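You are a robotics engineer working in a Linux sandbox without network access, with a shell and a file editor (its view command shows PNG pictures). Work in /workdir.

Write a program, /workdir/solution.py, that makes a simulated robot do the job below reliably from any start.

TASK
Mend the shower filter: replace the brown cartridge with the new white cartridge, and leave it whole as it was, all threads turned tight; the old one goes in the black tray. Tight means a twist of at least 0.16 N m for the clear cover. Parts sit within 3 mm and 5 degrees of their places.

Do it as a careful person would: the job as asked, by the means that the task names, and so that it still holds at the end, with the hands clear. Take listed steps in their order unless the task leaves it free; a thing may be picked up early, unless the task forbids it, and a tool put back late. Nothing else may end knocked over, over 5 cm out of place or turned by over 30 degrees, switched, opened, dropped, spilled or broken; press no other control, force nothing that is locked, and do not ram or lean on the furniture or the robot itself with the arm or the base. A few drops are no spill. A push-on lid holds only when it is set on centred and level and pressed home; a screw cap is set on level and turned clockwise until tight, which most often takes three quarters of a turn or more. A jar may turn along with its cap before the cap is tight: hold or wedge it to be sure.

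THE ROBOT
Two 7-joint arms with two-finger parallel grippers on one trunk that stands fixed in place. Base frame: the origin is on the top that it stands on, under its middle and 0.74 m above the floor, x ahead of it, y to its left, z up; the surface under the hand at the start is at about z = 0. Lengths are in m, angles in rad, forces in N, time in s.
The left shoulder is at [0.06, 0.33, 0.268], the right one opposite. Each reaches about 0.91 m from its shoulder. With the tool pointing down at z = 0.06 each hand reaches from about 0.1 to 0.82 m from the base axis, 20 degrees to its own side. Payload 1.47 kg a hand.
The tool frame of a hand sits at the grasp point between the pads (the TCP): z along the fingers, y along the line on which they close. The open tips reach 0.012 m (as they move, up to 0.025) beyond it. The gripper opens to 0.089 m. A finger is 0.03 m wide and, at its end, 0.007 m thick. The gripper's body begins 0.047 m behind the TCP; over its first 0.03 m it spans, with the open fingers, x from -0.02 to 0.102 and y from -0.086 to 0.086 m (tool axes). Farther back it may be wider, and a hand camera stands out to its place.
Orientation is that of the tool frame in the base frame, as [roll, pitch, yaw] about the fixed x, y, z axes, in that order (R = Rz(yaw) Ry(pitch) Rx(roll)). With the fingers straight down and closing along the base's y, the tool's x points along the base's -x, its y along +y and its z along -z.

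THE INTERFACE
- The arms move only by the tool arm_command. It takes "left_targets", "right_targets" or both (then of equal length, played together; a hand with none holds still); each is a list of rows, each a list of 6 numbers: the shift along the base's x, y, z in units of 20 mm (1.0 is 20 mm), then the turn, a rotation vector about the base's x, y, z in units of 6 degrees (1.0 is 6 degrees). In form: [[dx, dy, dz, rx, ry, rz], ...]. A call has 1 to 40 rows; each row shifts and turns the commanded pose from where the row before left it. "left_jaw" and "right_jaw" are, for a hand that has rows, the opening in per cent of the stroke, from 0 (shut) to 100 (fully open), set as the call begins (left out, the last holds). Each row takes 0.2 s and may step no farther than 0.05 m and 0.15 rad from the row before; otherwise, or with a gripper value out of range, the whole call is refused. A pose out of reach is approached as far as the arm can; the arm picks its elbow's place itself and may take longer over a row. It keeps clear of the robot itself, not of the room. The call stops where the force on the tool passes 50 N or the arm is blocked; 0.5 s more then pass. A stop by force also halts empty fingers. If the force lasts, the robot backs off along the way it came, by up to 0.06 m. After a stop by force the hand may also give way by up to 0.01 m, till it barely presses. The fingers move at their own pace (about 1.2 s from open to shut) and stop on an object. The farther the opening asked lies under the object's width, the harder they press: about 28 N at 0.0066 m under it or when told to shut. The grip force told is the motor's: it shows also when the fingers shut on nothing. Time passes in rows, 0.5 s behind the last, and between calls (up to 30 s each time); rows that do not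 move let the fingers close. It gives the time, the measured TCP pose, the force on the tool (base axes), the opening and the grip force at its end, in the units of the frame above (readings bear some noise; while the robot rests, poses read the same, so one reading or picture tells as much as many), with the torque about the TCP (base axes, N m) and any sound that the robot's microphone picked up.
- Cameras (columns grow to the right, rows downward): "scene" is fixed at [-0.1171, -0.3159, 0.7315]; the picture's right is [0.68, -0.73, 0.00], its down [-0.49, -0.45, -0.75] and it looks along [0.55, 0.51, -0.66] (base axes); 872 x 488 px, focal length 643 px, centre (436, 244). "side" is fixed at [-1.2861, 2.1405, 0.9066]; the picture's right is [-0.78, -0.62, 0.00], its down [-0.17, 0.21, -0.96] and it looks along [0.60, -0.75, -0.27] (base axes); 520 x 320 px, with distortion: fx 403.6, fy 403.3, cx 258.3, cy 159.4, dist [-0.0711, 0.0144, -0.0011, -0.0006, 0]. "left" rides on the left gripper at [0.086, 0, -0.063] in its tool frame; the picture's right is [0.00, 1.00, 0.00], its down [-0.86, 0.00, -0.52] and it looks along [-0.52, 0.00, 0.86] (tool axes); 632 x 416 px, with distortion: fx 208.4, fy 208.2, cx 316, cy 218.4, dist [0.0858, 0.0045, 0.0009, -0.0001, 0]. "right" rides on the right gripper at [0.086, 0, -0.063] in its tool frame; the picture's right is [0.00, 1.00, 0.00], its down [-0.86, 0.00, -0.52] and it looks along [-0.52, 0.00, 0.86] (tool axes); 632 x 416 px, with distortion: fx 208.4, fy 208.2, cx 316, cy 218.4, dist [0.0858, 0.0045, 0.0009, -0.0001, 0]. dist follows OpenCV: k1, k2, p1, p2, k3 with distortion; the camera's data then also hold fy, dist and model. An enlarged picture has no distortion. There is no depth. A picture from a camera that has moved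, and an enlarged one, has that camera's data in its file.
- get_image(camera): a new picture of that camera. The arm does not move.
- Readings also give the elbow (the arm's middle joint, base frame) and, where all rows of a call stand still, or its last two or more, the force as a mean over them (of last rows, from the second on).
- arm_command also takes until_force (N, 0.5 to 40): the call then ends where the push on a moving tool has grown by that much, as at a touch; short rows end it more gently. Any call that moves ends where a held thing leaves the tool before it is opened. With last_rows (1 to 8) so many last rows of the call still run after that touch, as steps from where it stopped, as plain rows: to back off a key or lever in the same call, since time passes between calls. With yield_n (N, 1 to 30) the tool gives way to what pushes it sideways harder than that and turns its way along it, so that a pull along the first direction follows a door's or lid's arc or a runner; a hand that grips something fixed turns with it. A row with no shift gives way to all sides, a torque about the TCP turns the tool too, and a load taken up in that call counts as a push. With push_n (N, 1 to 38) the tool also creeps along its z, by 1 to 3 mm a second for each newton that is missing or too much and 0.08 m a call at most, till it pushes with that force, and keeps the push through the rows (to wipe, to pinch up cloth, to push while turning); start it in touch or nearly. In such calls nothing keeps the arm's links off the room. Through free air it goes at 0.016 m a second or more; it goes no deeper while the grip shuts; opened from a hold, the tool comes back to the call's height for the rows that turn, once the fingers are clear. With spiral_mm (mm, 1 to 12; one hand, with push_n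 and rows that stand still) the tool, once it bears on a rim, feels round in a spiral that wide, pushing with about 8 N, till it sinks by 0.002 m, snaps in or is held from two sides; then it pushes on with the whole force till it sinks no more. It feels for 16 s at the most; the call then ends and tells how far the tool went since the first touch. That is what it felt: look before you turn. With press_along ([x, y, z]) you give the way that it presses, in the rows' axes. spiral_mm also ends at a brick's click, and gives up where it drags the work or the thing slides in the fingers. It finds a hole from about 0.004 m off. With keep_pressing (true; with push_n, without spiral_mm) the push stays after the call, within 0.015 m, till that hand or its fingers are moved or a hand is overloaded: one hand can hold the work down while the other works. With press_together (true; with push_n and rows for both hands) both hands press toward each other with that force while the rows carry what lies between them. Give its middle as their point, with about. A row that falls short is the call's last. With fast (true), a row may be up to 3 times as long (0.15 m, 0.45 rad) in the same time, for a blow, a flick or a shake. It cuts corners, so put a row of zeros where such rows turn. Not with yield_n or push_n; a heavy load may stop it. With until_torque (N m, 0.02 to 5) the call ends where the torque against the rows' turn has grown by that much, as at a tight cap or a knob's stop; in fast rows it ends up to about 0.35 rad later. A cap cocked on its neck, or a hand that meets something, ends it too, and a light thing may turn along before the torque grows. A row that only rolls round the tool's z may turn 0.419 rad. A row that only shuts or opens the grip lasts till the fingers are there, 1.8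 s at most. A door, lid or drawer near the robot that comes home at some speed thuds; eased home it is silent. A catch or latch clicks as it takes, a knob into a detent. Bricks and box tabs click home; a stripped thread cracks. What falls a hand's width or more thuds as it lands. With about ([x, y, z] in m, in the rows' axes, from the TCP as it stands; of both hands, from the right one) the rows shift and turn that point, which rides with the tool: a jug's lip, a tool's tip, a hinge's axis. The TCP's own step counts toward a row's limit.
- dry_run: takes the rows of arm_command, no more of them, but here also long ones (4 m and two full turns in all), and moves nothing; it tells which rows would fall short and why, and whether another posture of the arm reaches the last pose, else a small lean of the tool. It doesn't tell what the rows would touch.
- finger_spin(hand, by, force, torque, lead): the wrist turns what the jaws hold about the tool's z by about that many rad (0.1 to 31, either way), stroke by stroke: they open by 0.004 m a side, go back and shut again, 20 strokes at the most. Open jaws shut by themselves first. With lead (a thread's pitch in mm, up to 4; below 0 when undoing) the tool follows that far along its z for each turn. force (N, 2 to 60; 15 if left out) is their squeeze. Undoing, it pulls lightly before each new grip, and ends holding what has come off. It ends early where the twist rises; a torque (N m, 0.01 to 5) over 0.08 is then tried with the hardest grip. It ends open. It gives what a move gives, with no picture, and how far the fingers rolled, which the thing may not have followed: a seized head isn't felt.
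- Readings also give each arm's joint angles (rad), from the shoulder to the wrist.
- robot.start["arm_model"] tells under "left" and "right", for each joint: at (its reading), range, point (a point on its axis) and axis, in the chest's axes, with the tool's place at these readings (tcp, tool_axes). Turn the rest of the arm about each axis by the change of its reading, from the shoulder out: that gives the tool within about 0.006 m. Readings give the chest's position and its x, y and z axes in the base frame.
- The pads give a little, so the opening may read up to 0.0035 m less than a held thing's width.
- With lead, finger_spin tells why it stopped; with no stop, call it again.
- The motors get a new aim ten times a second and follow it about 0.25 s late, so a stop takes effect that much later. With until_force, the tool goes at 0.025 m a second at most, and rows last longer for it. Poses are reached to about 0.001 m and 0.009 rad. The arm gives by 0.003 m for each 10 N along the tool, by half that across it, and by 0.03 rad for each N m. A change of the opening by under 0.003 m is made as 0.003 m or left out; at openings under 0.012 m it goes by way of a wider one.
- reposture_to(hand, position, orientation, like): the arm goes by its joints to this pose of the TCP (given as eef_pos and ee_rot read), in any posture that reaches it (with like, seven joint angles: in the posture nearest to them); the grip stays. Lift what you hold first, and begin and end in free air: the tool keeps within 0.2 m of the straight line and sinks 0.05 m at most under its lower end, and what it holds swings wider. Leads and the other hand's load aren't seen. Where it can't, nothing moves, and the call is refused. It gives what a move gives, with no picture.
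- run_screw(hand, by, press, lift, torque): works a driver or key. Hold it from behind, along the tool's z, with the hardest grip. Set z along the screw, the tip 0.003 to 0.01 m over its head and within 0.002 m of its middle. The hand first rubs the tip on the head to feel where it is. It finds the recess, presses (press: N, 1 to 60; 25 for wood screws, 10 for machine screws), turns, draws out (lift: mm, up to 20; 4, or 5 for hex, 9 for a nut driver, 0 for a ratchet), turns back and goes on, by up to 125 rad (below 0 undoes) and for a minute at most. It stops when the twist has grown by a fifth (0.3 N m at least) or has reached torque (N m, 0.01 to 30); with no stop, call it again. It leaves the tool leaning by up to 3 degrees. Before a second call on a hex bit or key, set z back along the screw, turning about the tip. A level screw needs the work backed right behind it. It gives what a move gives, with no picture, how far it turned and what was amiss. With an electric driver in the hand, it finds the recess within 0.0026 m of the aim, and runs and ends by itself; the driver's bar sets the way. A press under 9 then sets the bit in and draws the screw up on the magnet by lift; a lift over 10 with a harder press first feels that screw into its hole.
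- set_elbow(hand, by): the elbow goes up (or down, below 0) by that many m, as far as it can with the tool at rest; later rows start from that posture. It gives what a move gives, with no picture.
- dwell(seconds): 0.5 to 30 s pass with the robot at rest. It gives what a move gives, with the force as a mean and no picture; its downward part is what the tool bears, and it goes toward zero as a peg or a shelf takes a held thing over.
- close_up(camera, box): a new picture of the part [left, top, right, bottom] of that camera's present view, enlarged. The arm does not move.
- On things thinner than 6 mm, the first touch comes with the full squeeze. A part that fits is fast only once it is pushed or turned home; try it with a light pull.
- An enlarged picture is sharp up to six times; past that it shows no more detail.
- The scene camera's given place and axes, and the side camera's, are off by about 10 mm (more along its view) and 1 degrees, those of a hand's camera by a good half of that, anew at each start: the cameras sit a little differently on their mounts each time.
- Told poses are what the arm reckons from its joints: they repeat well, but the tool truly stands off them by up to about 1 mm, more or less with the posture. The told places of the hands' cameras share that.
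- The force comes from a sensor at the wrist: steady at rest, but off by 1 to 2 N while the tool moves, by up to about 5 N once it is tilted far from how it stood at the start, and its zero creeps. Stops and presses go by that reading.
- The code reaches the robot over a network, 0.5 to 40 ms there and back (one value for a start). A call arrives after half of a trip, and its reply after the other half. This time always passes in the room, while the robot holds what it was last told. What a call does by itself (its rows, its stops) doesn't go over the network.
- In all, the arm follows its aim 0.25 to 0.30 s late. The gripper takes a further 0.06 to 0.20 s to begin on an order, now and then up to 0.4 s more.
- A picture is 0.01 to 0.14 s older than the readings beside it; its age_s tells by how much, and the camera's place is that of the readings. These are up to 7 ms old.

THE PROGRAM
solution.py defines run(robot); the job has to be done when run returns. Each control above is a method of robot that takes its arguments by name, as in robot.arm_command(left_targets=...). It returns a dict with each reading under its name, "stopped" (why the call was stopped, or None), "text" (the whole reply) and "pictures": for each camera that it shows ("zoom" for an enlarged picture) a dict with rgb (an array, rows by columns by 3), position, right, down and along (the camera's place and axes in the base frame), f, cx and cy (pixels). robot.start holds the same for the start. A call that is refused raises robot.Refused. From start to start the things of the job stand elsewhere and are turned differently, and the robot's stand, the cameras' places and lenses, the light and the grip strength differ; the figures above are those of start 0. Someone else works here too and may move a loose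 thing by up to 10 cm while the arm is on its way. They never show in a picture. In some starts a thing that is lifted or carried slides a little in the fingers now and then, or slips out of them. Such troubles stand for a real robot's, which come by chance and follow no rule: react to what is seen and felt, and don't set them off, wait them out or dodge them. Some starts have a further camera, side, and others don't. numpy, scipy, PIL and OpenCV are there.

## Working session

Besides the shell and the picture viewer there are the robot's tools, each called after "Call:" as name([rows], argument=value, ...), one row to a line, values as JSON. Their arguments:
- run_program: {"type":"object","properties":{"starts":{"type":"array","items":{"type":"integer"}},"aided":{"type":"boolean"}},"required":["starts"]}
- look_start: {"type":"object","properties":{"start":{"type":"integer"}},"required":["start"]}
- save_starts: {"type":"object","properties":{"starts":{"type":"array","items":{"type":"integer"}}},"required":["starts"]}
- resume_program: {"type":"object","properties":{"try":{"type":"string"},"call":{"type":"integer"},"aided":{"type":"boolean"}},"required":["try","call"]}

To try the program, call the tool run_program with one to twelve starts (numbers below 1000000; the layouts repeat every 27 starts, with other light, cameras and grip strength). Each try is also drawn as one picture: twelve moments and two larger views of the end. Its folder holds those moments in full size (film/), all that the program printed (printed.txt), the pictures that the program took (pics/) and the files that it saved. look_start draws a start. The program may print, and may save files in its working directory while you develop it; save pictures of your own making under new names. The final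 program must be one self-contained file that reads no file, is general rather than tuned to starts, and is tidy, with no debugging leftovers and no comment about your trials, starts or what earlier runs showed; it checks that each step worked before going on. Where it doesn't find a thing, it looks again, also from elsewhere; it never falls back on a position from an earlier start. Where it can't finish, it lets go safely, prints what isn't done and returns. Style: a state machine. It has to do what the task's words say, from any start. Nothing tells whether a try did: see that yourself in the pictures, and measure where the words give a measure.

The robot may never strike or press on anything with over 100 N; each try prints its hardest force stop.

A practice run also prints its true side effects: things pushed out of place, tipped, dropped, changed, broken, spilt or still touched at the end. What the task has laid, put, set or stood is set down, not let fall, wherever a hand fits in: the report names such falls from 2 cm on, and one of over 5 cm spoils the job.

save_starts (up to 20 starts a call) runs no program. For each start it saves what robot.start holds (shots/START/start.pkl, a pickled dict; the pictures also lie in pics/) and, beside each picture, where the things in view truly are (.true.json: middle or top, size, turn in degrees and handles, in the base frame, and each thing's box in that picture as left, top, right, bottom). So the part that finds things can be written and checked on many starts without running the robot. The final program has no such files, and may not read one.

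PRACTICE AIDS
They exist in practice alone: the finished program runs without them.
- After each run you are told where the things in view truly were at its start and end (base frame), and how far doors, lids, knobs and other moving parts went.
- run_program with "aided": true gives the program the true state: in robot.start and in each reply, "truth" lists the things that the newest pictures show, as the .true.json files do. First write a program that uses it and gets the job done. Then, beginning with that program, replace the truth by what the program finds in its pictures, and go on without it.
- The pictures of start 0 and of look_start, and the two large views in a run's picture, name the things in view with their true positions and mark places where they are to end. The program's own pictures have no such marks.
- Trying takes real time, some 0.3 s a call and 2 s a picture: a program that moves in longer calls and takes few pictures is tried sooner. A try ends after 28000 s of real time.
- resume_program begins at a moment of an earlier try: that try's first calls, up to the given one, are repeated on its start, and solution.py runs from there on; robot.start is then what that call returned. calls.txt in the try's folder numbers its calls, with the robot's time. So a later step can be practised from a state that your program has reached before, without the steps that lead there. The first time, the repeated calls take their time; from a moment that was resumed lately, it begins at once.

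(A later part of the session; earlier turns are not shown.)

Call:
run_program(starts=[2709,2718,2710,2701,2702,2704,2707,2708,2711,2712,2713,2723], aided=true)

```text
start 2709: the program ran to its end; ended at 827 s after 627 calls; force stops 0; side effects: none; picture: runs/041_start2709/film.png
truly, at the start (base frame, m): shower filter body middle [0.202, 0.124, 0.024], turned -124.0 degrees; white cartridge middle [0.292, 0.332, 0.054], turned -94.0 degrees; steel sieve middle [0.202, 0.123, 0.087], turned -124.0 degrees; red seal middle [0.202, 0.123, 0.097], turned -124.0 degrees; clear cover middle [0.202, 0.123, 0.078], turned -124.0 degrees; brown cartridge middle [0.202, 0.123, 0.061], turned -124.0 degrees; black tray top [0.301, -0.06, 0.005], turned -109.0 degrees; shower filter leaflet middle [0.57, 0.201, 0.133], turned -88.0 degrees; spares tray middle [0.324, 0.375, 0.008], turned -94.0 degrees; black tray middle [0.301, -0.06, 0.011], turned -109.0 degrees; toy boat middle [0.25, 0.7, 0.018], turned -20.0 degrees
truly, at the end (base frame, m): shower filter body middle [0.209, 0.113, 0.024], turned 122.0 degrees; white cartridge middle [0.208, 0.113, 0.061], turned 39.0 degrees; steel sieve middle [0.208, 0.113, 0.087], turned 74.0 degrees; red seal middle [0.208, 0.113, 0.097], turned -65.0 degrees; clear cover middle [0.209, 0.113, 0.078], turned -146.0 degrees; brown cartridge middle [0.303, -0.063, 0.054], turned 73.0 degrees; black tray top [0.301, -0.06, 0.005], turned -109.0 degrees; spares tray middle [0.324, 0.375, 0.008], turned -94.0 degrees; toy boat middle [0.25, 0.7, 0.018], turned -20.0 degrees
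INJECTED drop seal park/set_down/feel/glide [ 0.1639 -0.001   0.1495]
park: the seal slipped from the fingers
INJECTED drop sieve park/travel/swing [0.204  0.1184 0.1503]
park: the sieve slipped from the fingers
pick: the fingers meet something over the cover
tighten: the cover does not get tight
Done: the cartridge is replaced and the cover tightened with at least 0.18 N m.
SUMMARY calls 627 pictures 203 setbacks {('PARK', 'seal'): 1, ('PARK', 'sieve'): 1, ('PICK', 'cover'): 1, ('TIGHTEN', 'cover'): 1} cpu 92

start 2718: the program ran to its end; ended at 689 s after 560 calls; force stops 0; side effects: none; picture: runs/041_start2718/film.png
truly, at the start (base frame, m): shower filter body middle [0.288, 0.112, 0.024], turned -66.0 degrees; white cartridge middle [0.302, 0.333, 0.054], turned -91.0 degrees; steel sieve middle [0.288, 0.112, 0.087], turned -66.0 degrees; red seal middle [0.288, 0.112, 0.097], turned -66.0 degrees; clear cover middle [0.288, 0.112, 0.078], turned -66.0 degrees; brown cartridge middle [0.288, 0.112, 0.061], turned -66.0 degrees; black tray top [0.331, -0.066, 0.005], turned -72.0 degrees; shower filter leaflet middle [0.576, 0.057, 0.133], turned -91.0 degrees; spares tray middle [0.332, 0.378, 0.008], turned -91.0 degrees; black tray middle [0.331, -0.066, 0.011], turned -72.0 degrees
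truly, at the end (base frame, m): shower filter body middle [0.292, 0.104, 0.024], turned -10.0 degrees; white cartridge middle [0.291, 0.104, 0.061], turned -141.0 degrees; steel sieve middle [0.29, 0.104, 0.087], turned 20.0 degrees; red seal middle [0.291, 0.103, 0.097], turned -85.0 degrees; clear cover middle [0.458, 0.174, 0.029], turned 4.0 degrees; brown cartridge middle [0.332, -0.068, 0.054], turned -114.0 degrees; black tray top [0.331, -0.066, 0.005], turned -72.0 degrees; spares tray middle [0.332, 0.378, 0.008], turned -91.0 degrees; toy boat middle [0.25, 0.7, 0.018], turned -20.0 degrees
  REFUSED reposture_to it found no way there; nothing moved [0.17190102883240516, -0.7970593422640223, 0.2542922231178183, 2.1869653792724564, -1.3238889140233887, 1.1592745138884466, 1.7354889431011784]
INJECTED drop brown cartridge pull/withdraw/jaw/rest [0.2949 0.1095 0.1481]
discard: the brown cartridge slipped from the fingers
INJECTED drop cover fit/settle/glide [0.2991 0.1285 0.1499]
fit: the cover slipped from the fingers
pick: the left arm has no clear way
pick: the left arm has no clear way
pick: the right arm has no clear way
pick: the right arm has no clear way
pick: the left arm has no clear way
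pick: the left arm has no clear way
Not done: the cover is not fitted; the cover is not tightened.
SUMMARY calls 559 pictures 238 setbacks {('PARK', 'seal'): 1, ('DISCARD', 'brown cartridge'): 1, ('FIT', 'cover'): 1, ('PICK', 'cover'): 6} cpu 130

start 2710: the program ran to its end; ended at 913 s after 702 calls; force stops 0; side effects: none; picture: runs/041_start2710/film.png
truly, at the start (base frame, m): shower filter body middle [0.523, 0.03, 0.024], turned 107.0 degrees; white cartridge middle [0.467, -0.136, 0.054], turned 84.0 degrees; steel sieve middle [0.523, 0.03, 0.087], turned 107.0 degrees; clear cover middle [0.523, 0.03, 0.078], turned 107.0 degrees; brown cartridge middle [0.523, 0.03, 0.061], turned 107.0 degrees; black tray top [0.508, 0.252, 0.005], turned 65.0 degrees; spares tray middle [0.432, -0.177, 0.008], turned 84.0 degrees; shower filter leaflet middle [0.185, 0.022, 0.133], turned 89.0 degrees; black tray middle [0.508, 0.252, 0.011], turned 65.0 degrees; toy boat middle [0.5, -0.5, 0.018], turned 160.0 degrees
truly, at the end (base frame, m): shower filter body middle [0.527, 0.035, 0.024], turned 127.0 degrees; white cartridge middle [0.528, 0.035, 0.061], turned 77.0 degrees; steel sieve middle [0.529, 0.035, 0.087], turned 68.0 degrees; red seal middle [0.529, 0.034, 0.097], turned -135.0 degrees; clear cover middle [0.527, 0.035, 0.078], turned -72.0 degrees; brown cartridge middle [0.508, 0.252, 0.054], turned -109.0 degrees; black tray top [0.508, 0.252, 0.005], turned 65.0 degrees; toy boat middle [0.5, -0.5, 0.018], turned 160.0 degrees; folding card middle [0.163, -0.74, 0.132], turned 90.0 degrees
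INJECTED drop cover park/set_down/settle/glide [ 0.352  -0.0255  0.1506]
park: the cover slipped from the fingers
INJECTED drop seal pull/withdraw/stand_by/look_from/travel/swing/swing [0.5245 0.0354 0.1621]
park: the seal slipped from the fingers
Done: the cartridge is replaced and the cover tightened with at least 0.22 N m.
SUMMARY calls 702 pictures 241 setbacks {('PARK', 'cover'): 1, ('PARK', 'seal'): 1} cpu 120

start 2701: the program ran to its end; ended at 768 s after 609 calls; force stops 0; side effects: none; picture: runs/041_start2701/film.png
truly, at the start (base frame, m): shower filter body middle [0.551, -0.084, 0.024], turned 95.0 degrees; white cartridge middle [0.465, -0.217, 0.054], turned 91.0 degrees; steel sieve middle [0.551, -0.084, 0.087], turned 95.0 degrees; red seal middle [0.551, -0.084, 0.097], turned 95.0 degrees; clear cover middle [0.551, -0.084, 0.078], turned 95.0 degrees; brown cartridge middle [0.551, -0.084, 0.061], turned 95.0 degrees; black tray top [0.458, 0.118, 0.005], turned 50.0 degrees; spares tray middle [0.436, -0.263, 0.008], turned 91.0 degrees; shower filter leaflet middle [0.188, 0.018, 0.133], turned 91.0 degrees; black tray middle [0.458, 0.118, 0.011], turned 50.0 degrees
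truly, at the end (base frame, m): shower filter body middle [0.559, -0.081, 0.024], turned 91.0 degrees; white cartridge middle [0.558, -0.08, 0.061], turned 77.0 degrees; steel sieve middle [0.559, -0.081, 0.087], turned 149.0 degrees; red seal middle [0.559, -0.081, 0.097], turned -169.0 degrees; clear cover middle [0.559, -0.081, 0.078], turned 171.0 degrees; brown cartridge middle [0.457, 0.125, 0.054], turned 146.0 degrees; black tray top [0.458, 0.118, 0.005], turned 50.0 degrees; toy boat middle [0.5, -0.6, 0.018], turned 160.0 degrees; spares tray middle [0.436, -0.263, 0.008], turned 91.0 degrees
INJECTED drop brown cartridge pull/withdraw/glide [ 0.5538 -0.0809  0.1495]
discard: the brown cartridge slipped from the fingers
INJECTED drop sieve fit/settle/glide [ 0.5471 -0.0815  0.1159]
fit: the sieve slipped from the fingers
Done: the cartridge is replaced and the cover tightened with at least 0.21 N m.
SUMMARY calls 609 pictures 204 setbacks {('DISCARD', 'brown cartridge'): 1, ('FIT', 'sieve'): 1} cpu 95

start 2702: the program ran to its end; ended at 868 s after 659 calls; force stops 0; side effects: none; picture: runs/041_start2702/film.png
truly, at the start (base frame, m): shower filter body middle [0.346, 0.134, 0.024], turned -95.0 degrees; white cartridge middle [0.241, 0.279, 0.054], turned -90.0 degrees; steel sieve middle [0.346, 0.134, 0.087], turned -95.0 degrees; red seal middle [0.346, 0.134, 0.097], turned -95.0 degrees; clear cover middle [0.346, 0.134, 0.078], turned -95.0 degrees; brown cartridge middle [0.346, 0.134, 0.061], turned -95.0 degrees; black tray top [0.212, -0.059, 0.005], turned -76.0 degrees; shower filter leaflet middle [0.537, 0.023, 0.133], turned -85.0 degrees; toy boat middle [0.2, 0.65, 0.018], turned -20.0 degrees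; yellow t-shirt middle [0.07, 0.834, 0.028], its own corners (two of the hem, then the upper outer ends) [[0.007, 0.852, 0.002], [0.036, 0.765, 0.002], [0.066, 0.738, 0.001], [0.026, 0.916, 0.001]], the middle of its top edge [0.17, 0.813, 0.002], 20% lying open; black tray middle [0.212, -0.059, 0.011], turned -76.0 degrees
truly, at the end (base frame, m): shower filter body middle [0.363, 0.133, 0.024], turned -103.0 degrees; white cartridge middle [0.363, 0.133, 0.061], turned 27.0 degrees; steel sieve middle [0.363, 0.133, 0.087], turned 94.0 degrees; red seal middle [0.363, 0.133, 0.097], turned -168.0 degrees; clear cover middle [0.363, 0.133, 0.078], turned 6.0 degrees; brown cartridge middle [0.214, -0.06, 0.054], turned -160.0 degrees; black tray top [0.212, -0.059, 0.005], turned -76.0 degrees; spares tray middle [0.271, 0.324, 0.008], turned -90.0 degrees; toy boat middle [0.2, 0.65, 0.018], turned -20.0 degrees
INJECTED drop brown cartridge pull/withdraw/glide [0.3564 0.1303 0.1485]
discard: the brown cartridge slipped from the fingers
pull: the fingers meet something over the brown cartridge
pull: the helper meets something on its way
INJECTED drop cover fit/settle/glide [0.3595 0.1325 0.117 ]
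fit: the cover slipped from the fingers
Done: the cartridge is replaced and the cover tightened with at least 0.21 N m.
SUMMARY calls 659 pictures 241 setbacks {('DISCARD', 'brown cartridge'): 1, ('PULL', 'brown cartridge'): 2, ('FIT', 'cover'): 1} cpu 131

start 2704: the program ran to its end; ended at 840 s after 600 calls; force stops 0; side effects: none; picture: runs/041_start2704/film.png
truly, at the start (base frame, m): shower filter body middle [0.296, 0.112, 0.024], turned -69.0 degrees; white cartridge middle [0.246, 0.266, 0.054], turned -87.0 degrees; steel sieve middle [0.296, 0.112, 0.087], turned -69.0 degrees; red seal middle [0.296, 0.112, 0.097], turned -69.0 degrees; clear cover middle [0.296, 0.112, 0.078], turned -69.0 degrees; brown cartridge middle [0.296, 0.112, 0.061], turned -69.0 degrees; black tray top [0.231, -0.105, 0.005], turned -77.0 degrees; shower filter leaflet middle [0.548, 0.14, 0.133], turned -100.0 degrees; spares tray middle [0.274, 0.312, 0.008], turned -87.0 degrees; toy boat middle [0.2, 0.65, 0.018], turned -20.0 degrees; black tray middle [0.231, -0.105, 0.011], turned -77.0 degrees
truly, at the end (base frame, m): shower filter body middle [0.302, 0.114, 0.024], turned -137.0 degrees; white cartridge middle [0.302, 0.114, 0.061], turned -149.0 degrees; steel sieve middle [0.302, 0.113, 0.087], turned 154.0 degrees; red seal middle [0.302, 0.113, 0.097], turned 131.0 degrees; clear cover middle [0.302, 0.114, 0.078], turned -18.0 degrees; brown cartridge middle [0.229, -0.102, 0.054], turned 90.0 degrees; black tray top [0.231, -0.105, 0.005], turned -77.0 degrees; spares tray middle [0.274, 0.312, 0.008], turned -87.0 degrees; toy boat middle [0.2, 0.65, 0.018], turned -20.0 degrees
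INJECTED drop cover park/travel/swing [0.2992 0.1091 0.1482]
park: the cover slipped from the fingers
INJECTED drop seal pull/withdraw/jaw/rest [0.2984 0.1096 0.1462]
park: the seal slipped from the fingers
Done: the cartridge is replaced and the cover tightened with at least 0.22 N m.
SUMMARY calls 600 pictures 214 setbacks {('PARK', 'cover'): 1, ('PARK', 'seal'): 1} cpu 114

start 2707: the program ran to its end; ended at 36 s after 14 calls; force stops 0; side effects: none; picture: runs/041_start2707/film.png
truly, at the start (base frame, m): shower filter body middle [0.297, 0.176, 0.024], turned -47.0 degrees; white cartridge middle [0.284, 0.332, 0.054], turned -94.0 degrees; steel sieve middle [0.297, 0.176, 0.087], turned -47.0 degrees; clear cover middle [0.297, 0.176, 0.078], turned -47.0 degrees; brown cartridge middle [0.297, 0.176, 0.061], turned -47.0 degrees; black tray top [0.281, -0.075, 0.005], turned -99.0 degrees; spares tray middle [0.317, 0.375, 0.008], turned -94.0 degrees; shower filter leaflet middle [0.598, 0.169, 0.133], turned -83.0 degrees; black tray middle [0.281, -0.075, 0.011], turned -99.0 degrees
truly, at the end (base frame, m): shower filter body middle [0.297, 0.176, 0.024], turned -47.0 degrees; white cartridge middle [0.284, 0.332, 0.054], turned -94.0 degrees; steel sieve middle [0.297, 0.176, 0.087], turned -47.0 degrees; red seal middle [0.297, 0.176, 0.097], turned -47.0 degrees; clear cover middle [0.297, 0.176, 0.078], turned -47.0 degrees; brown cartridge middle [0.297, 0.176, 0.061], turned -47.0 degrees; black tray top [0.281, -0.075, 0.005], turned -99.0 degrees; spares tray middle [0.317, 0.375, 0.008], turned -94.0 degrees; toy boat middle [0.25, 0.7, 0.018], turned -20.0 degrees
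calibrate: the hand cannot get round the filter
calibrate: the hand cannot get round the filter
calibrate: the hand cannot get round the filter
calibrate: the hand cannot get round the filter
calibrate: the hand cannot get round the filter
calibrate: the hand cannot get round the filter
Not done: the white cartridge is not fitted; the sieve is not fitted; the seal is not fitted; the cover is not fitted; the brown cartridge is not in the black tray; the cover is not tightened.
SUMMARY calls 14 pictures 6 setbacks {('CALIBRATE', 'cover'): 6} cpu 14

start 2708: the program ran to its end; ended at 871 s after 712 calls; force stops 0; side effects: none; picture: runs/041_start2708/film.png
truly, at the start (base frame, m): shower filter body middle [0.381, 0.186, 0.024], turned -139.0 degrees; white cartridge middle [0.287, 0.337, 0.054], turned -95.0 degrees; steel sieve middle [0.381, 0.186, 0.087], turned -139.0 degrees; red seal middle [0.381, 0.186, 0.097], turned -139.0 degrees; clear cover middle [0.381, 0.186, 0.078], turned -139.0 degrees; brown cartridge middle [0.381, 0.186, 0.061], turned -139.0 degrees; black tray top [0.28, -0.059, 0.005], turned -107.0 degrees; shower filter leaflet middle [0.593, 0.181, 0.133], turned -101.0 degrees; spares tray middle [0.321, 0.379, 0.008], turned -95.0 degrees; black tray middle [0.28, -0.059, 0.011], turned -107.0 degrees; toy boat middle [0.25, 0.7, 0.018], turned -20.0 degrees
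truly, at the end (base frame, m): shower filter body middle [0.522, 0.535, 0.028], turned -78.0 degrees; white cartridge middle [0.559, 0.543, 0.029], turned -78.0 degrees; steel sieve middle [0.554, 0.495, 0.005], turned 157.0 degrees; red seal middle [0.424, -0.098, 0.005], turned 127.0 degrees; clear cover middle [0.247, 0.142, 0.043], turned -52.0 degrees; brown cartridge middle [0.282, -0.06, 0.054], turned 65.0 degrees; black tray top [0.28, -0.059, 0.005], turned -107.0 degrees; spares tray middle [0.321, 0.379, 0.008], turned -95.0 degrees; toy boat middle [0.25, 0.7, 0.018], turned -20.0 degrees
INJECTED drop cover park/travel/swing [0.3872 0.1836 0.15  ]
park: the cover slipped from the fingers
park: the sieve slipped from the fingers
fit: the white cartridge slipped from the fingers
pick: the left hand has no proper grip on the sieve
INJECTED drop sieve fit/approach/travel/swing [0.5544 0.4952 0.1504]
fit: the sieve slipped from the fingers
fit: the filter is not at its place
search: the filter is nowhere to be seen
search: the sieve slipped from the fingers
Not done: the sieve is not fitted; the seal is not fitted; the cover is not fitted; the cover is not tightened.
SUMMARY calls 712 pictures 393 setbacks {('PARK', 'cover'): 1, ('PARK', 'sieve'): 1, ('FIT', 'white cartridge'): 1, ('PICK', 'sieve'): 1, ('FIT', 'sieve'): 2, ('SEARCH', 'sieve'): 2} cpu 242

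start 2711: the program ran to its end; ended at 689 s after 513 calls; force stops 0; side effects: filter old was dropped, not set down; picture: runs/041_start2711/film.png
truly, at the start (base frame, m): shower filter body middle [0.3, 0.172, 0.024], turned -38.0 degrees; white cartridge middle [0.285, 0.331, 0.054], turned -89.0 degrees; steel sieve middle [0.3, 0.172, 0.087], turned -38.0 degrees; red seal middle [0.3, 0.172, 0.097], turned -38.0 degrees; clear cover middle [0.3, 0.172, 0.078], turned -38.0 degrees; brown cartridge middle [0.3, 0.172, 0.061], turned -38.0 degrees; black tray top [0.33, -0.074, 0.005], turned -108.0 degrees; shower filter leaflet middle [0.582, 0.179, 0.133], turned -85.0 degrees; black tray middle [0.33, -0.074, 0.011], turned -108.0 degrees; spares tray middle [0.314, 0.376, 0.008], turned -89.0 degrees
truly, at the end (base frame, m): shower filter body middle [0.308, 0.167, 0.024], turned -32.0 degrees; white cartridge middle [0.285, 0.331, 0.054], turned -89.0 degrees; steel sieve middle [0.406, 0.208, 0.005], turned -91.0 degrees; red seal middle [0.425, 0.128, 0.005], turned -37.0 degrees; clear cover middle [0.209, 0.088, 0.043], turned 56.0 degrees; brown cartridge middle [0.314, 0.158, 0.085], turned -32.0 degrees; black tray top [0.33, -0.074, 0.005], turned -108.0 degrees; spares tray middle [0.314, 0.376, 0.008], turned -89.0 degrees; toy boat middle [0.25, 0.7, 0.018], turned -20.0 degrees
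unscrew: the cover slipped from the fingers
INJECTED drop brown cartridge pull/withdraw/stand_by/look_from/travel/swing [0.3062 0.1686 0.1494]
discard: the brown cartridge slipped from the fingers
pull: the left hand has no proper grip on the brown cartridge
pull: the left hand has no proper grip on the brown cartridge
pull: the left hand has no proper grip on the brown cartridge
pull: the left hand has no proper grip on the brown cartridge
pull: the left hand has no proper grip on the brown cartridge
pull: the left hand has no proper grip on the brown cartridge
Not done: the white cartridge is not fitted; the sieve is not fitted; the seal is not fitted; the cover is not fitted; the brown cartridge is not in the black tray; the cover is not tightened.
SUMMARY calls 513 pictures 246 setbacks {('UNSCREW', 'cover'): 1, ('DISCARD', 'brown cartridge'): 1, ('PULL', 'brown cartridge'): 6} cpu 131

start 2712: the program ran to its end; ended at 676 s after 496 calls; force stops 0; side effects: none; picture: runs/041_start2712/film.png
truly, at the start (base frame, m): shower filter body middle [0.413, 0.141, 0.024], turned -94.0 degrees; white cartridge middle [0.29, 0.309, 0.054], turned -89.0 degrees; steel sieve middle [0.413, 0.141, 0.087], turned -94.0 degrees; red seal middle [0.413, 0.141, 0.097], turned -94.0 degrees; clear cover middle [0.413, 0.141, 0.078], turned -94.0 degrees; brown cartridge middle [0.413, 0.141, 0.061], turned -94.0 degrees; black tray top [0.346, -0.064, 0.005], turned -63.0 degrees; black tray middle [0.346, -0.064, 0.011], turned -63.0 degrees; shower filter leaflet middle [0.583, 0.084, 0.133], turned -86.0 degrees; spares tray middle [0.319, 0.355, 0.008], turned -89.0 degrees
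truly, at the end (base frame, m): shower filter body middle [0.421, 0.14, 0.024], turned -43.0 degrees; white cartridge middle [0.286, 0.311, 0.054], turned -92.0 degrees; steel sieve middle [0.421, 0.14, 0.087], turned -43.0 degrees; red seal middle [0.421, 0.14, 0.097], turned -43.0 degrees; clear cover middle [0.324, 0.279, 0.04], turned 140.0 degrees; brown cartridge middle [0.421, 0.14, 0.061], turned -43.0 degrees; black tray top [0.346, -0.064, 0.005], turned -63.0 degrees; spares tray middle [0.319, 0.354, 0.008], turned -89.0 degrees; toy boat middle [0.25, 0.7, 0.018], turned -20.0 degrees
INJECTED drop cover park/set_down/feel/glide [0.5027 0.3792 0.1498]
park: the cover slipped from the fingers
search: the cover is nowhere to be seen
search: the cover is nowhere to be seen
Not done: the white cartridge is not fitted; the sieve is not fitted; the seal is not fitted; the cover is not fitted; the brown cartridge is not in the black tray; the cover is not tightened.
SUMMARY calls 496 pictures 366 setbacks {('PARK', 'cover'): 1, ('SEARCH', 'cover'): 2} cpu 375

start 2713: the program ran to its end; ended at 467 s after 335 calls; force stops 0; side effects: filter old was dropped, not set down; picture: runs/041_start2713/film.png
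truly, at the start (base frame, m): shower filter body middle [0.396, 0.09, 0.024], turned -64.0 degrees; white cartridge middle [0.3, 0.225, 0.054], turned -90.0 degrees; steel sieve middle [0.396, 0.09, 0.087], turned -64.0 degrees; red seal middle [0.396, 0.09, 0.097], turned -64.0 degrees; clear cover middle [0.396, 0.09, 0.078], turned -64.0 degrees; brown cartridge middle [0.396, 0.09, 0.061], turned -64.0 degrees; black tray top [0.309, -0.078, 0.005], turned -109.0 degrees; toy boat middle [0.25, 0.6, 0.018], turned -20.0 degrees; black tray middle [0.309, -0.078, 0.011], turned -109.0 degrees; yellow t-shirt middle [0.12, 0.784, 0.028], its own corners (two of the hem, then the upper outer ends) [[0.057, 0.802, 0.002], [0.086, 0.715, 0.002], [0.116, 0.688, 0.001], [0.076, 0.866, 0.001]], the middle of its top edge [0.22, 0.763, 0.002], 20% lying open; shower filter leaflet middle [0.589, 0.076, 0.133], turned -90.0 degrees; folding card middle [0.587, 0.84, 0.132], turned -90.0 degrees
truly, at the end (base frame, m): shower filter body middle [0.402, 0.084, 0.024], turned -34.0 degrees; white cartridge middle [0.3, 0.225, 0.054], turned -90.0 degrees; steel sieve middle [0.423, -0.156, 0.005], turned -23.0 degrees; red seal middle [0.223, 0.064, 0.005], turned -113.0 degrees; clear cover middle [0.163, 0.165, 0.043], turned -139.0 degrees; brown cartridge middle [0.474, 0.087, 0.02], turned -166.0 degrees; black tray top [0.309, -0.078, 0.005], turned -109.0 degrees; toy boat middle [0.25, 0.6, 0.018], turned -20.0 degrees; spares tray middle [0.33, 0.27, 0.008], turned -90.0 degrees
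INJECTED drop cover park/set_down/feel/glide [ 0.4229 -0.1563  0.1509]
park: the cover slipped from the fingers
INJECTED drop brown cartridge discard/approach/travel/swing [0.4032 0.0824 0.1497]
discard: the brown cartridge slipped from the fingers
pick: the left arm has no clear way
pick: the left arm has no clear way
pick: the right arm has no clear way
pick: the right arm has no clear way
pick: the left arm has no clear way
pick: the left arm has no clear way
Not done: the white cartridge is not fitted; the sieve is not fitted; the seal is not fitted; the cover is not fitted; the brown cartridge is not in the black tray; the cover is not tightened.
SUMMARY calls 335 pictures 158 setbacks {('PARK', 'cover'): 1, ('DISCARD', 'brown cartridge'): 1, ('PICK', 'brown cartridge'): 6} cpu 105

start 2723: the program ran to its end; ended at 1111 s after 847 calls; force stops 0; side effects: none; picture: runs/041_start2723/film.png
truly, at the start (base frame, m): shower filter body middle [0.503, 0.093, 0.024], turned 64.0 degrees; white cartridge middle [0.468, -0.084, 0.054], turned 83.0 degrees; steel sieve middle [0.503, 0.093, 0.087], turned 64.0 degrees; red seal middle [0.503, 0.093, 0.097], turned 64.0 degrees; clear cover middle [0.503, 0.093, 0.078], turned 64.0 degrees; brown cartridge middle [0.503, 0.093, 0.061], turned 64.0 degrees; black tray top [0.487, 0.317, 0.005], turned 58.0 degrees; spares tray middle [0.433, -0.125, 0.008], turned 83.0 degrees; shower filter leaflet middle [0.181, 0.025, 0.133], turned 91.0 degrees; black tray middle [0.487, 0.317, 0.011], turned 58.0 degrees; toy boat middle [0.5, -0.45, 0.018], turned 160.0 degrees
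truly, at the end (base frame, m): shower filter body middle [0.507, 0.098, 0.024], turned 60.0 degrees; white cartridge middle [0.507, 0.098, 0.061], turned 75.0 degrees; steel sieve middle [0.507, 0.098, 0.087], turned 75.0 degrees; red seal middle [0.508, 0.098, 0.097], turned 99.0 degrees; clear cover middle [0.507, 0.098, 0.078], turned -157.0 degrees; brown cartridge middle [0.488, 0.315, 0.054], turned -121.0 degrees; black tray top [0.487, 0.317, 0.005], turned 58.0 degrees; folding card middle [0.163, -0.69, 0.132], turned 90.0 degrees; toy boat middle [0.5, -0.45, 0.018], turned 160.0 degrees; black tray middle [0.487, 0.317, 0.011], turned 58.0 degrees
INJECTED drop seal pull/lift/rise/glide [0.5063 0.097  0.1171]
pull: the seal slipped from the fingers
INJECTED drop brown cartridge pull/withdraw/glide [0.5058 0.0966 0.1483]
park: the brown cartridge slipped from the fingers
pull: the fingers meet something over the brown cartridge
pull: the fingers meet something over the brown cartridge
pull: the fingers meet something over the brown cartridge
Done: the cartridge is replaced and the cover tightened with at least 0.28 N m.
SUMMARY calls 847 pictures 339 setbacks {('PULL', 'seal'): 1, ('PARK', 'brown cartridge'): 1, ('PULL', 'brown cartridge'): 3} cpu 173
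```

```bash
cd /workdir; head -40 runs/041_start2707/log.txt | cut -c1-260
```

```text
STATE survey None left cpu 0
  #1 survey/rise/glide l t 1.0 [0.3496 0.3786 0.3596] F [-0.1  0.2  0. ] Mz 0.0 w 0.0889 0.1 q [-0.9 -0.7  0.5  2.2  0.3  1.6  2.6] 
  #2 survey/rise/glide r t 1.7 [0.3894 0.0412 0.3593] F [-0.1  0.   0. ] Mz 0.01 w 0.0889 0.1 q [ 0.7  0.1  0.1  1.6 -0.   1.5 -2.3] 
  #3 survey/look_from/travel/swing l t 8.3 [0.2702 0.2003 0.3597] F [0.  0.1 0.1] Mz 0.0 w 0.0889 0.0 q [ 0.6 -0.8  0.   2.3  0.   1.6 -2.6] 
  #4 survey/look get_image
  #5 survey/look_from/travel/swing r t 10.2 [ 0.2698 -0.2008  0.3601] F [0.  0.1 0.1] Mz 0.0 w 0.0889 0.0 q [ 0.6 -0.8  0.   2.3  0.   1.6 -2.6] 
  #6 survey/look get_image
  #7 survey/look_from/travel/swing l t 14.2 [0.45   0.1996 0.3602] F [-0.1  0.   0.1] Mz -0.01 w 0.0889 0.1 q [ 0.3 -0.2  0.1  1.9  0.   1.5  0.3] 
  #8 survey/look get_image
  #9 survey/look_from/travel/swing r t 18.3 [ 0.4497 -0.1996  0.3599] F [-0.2  0.   0.3] Mz 0.0 w 0.0889 0.0 q [ 0.3 -0.2  0.   1.9  0.   1.5  0.3] 
  #10 survey/look get_image
      V sift 78300 1.04 0.90 0.89 leafl e[-265.1  -77.3] yaw 71
      V sift 64386 3.63 2.51 2.01 black e[ 1.  -3.8] yaw -2
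      V sift 36630 2.73 2.38 2.35 spare e[-3.8  6.4] yaw -1
      V sift 177360 0.54 0.45 0.36 0.30 filte e[2.8 1.3] yaw 3
  #11 discover/find/sight/look close_up
      V sight fit 0.71 filte e[5.6 1.2] yaw -0 cover e[ 5.6  1.2 -0.5] tilt 0/0
      V sift 4489 1.05 0.60 0.36 0.35 white e[ 2.1  3.5 -0.5] tilt 0/0
  #12 discover/find/sight/look close_up
      V sight fit 0.83 white e[ 5.1  1.  -0.5] tilt 0/0 
      V discover None leafl e[-265.1  -77.3] yaw 71 black e[ 1.  -3.8] yaw -2 spare e[-3.8  6.4] yaw -1 filte e[5.6 1.2] yaw -0 white e[ 5.1  1.  -0.5] tilt 0/0
  #13 stand_by/look_from/travel/swing r t 33.8 [ 0.3306 -0.4795  0.3805] F [0.  0.2 0.1] Mz 0.0 w 0.0889 0.1 q [-0.5 -0.5 -0.   2.1 -0.   1.6  1.1] 
STATE calibrate cover left cpu 14
calibrate: the hand cannot get round the filter
STATE recover cover left cpu 14
STATE calibrate cover left cpu 14
calibrate: the hand cannot get round the filter
STATE recover cover left cpu 14
  #14 stand_by/look_from/travel/swing l t 36.3 [0.3307 0.4794 0.3799] F [-0.1  0.   0.1] Mz 0.0 w 0.0889 0.1 q [-0.5 -0.6 -0.   2.1 -0.   1.6  1.1] 
STATE calibrate cover right cpu 14
calibrate: the hand cannot get round the filter
STATE recover cover right cpu 14
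STATE calibrate cover right cpu 14
calibrate: the hand cannot get round the filter
STATE recover cover right cpu 14
STATE calibrate cover left cpu 14
calibrate: the hand cannot get round the filter
STATE recover cover left cpu 14
STATE calibrate cover left cpu 14
calibrate: the hand cannot get round the filter
```

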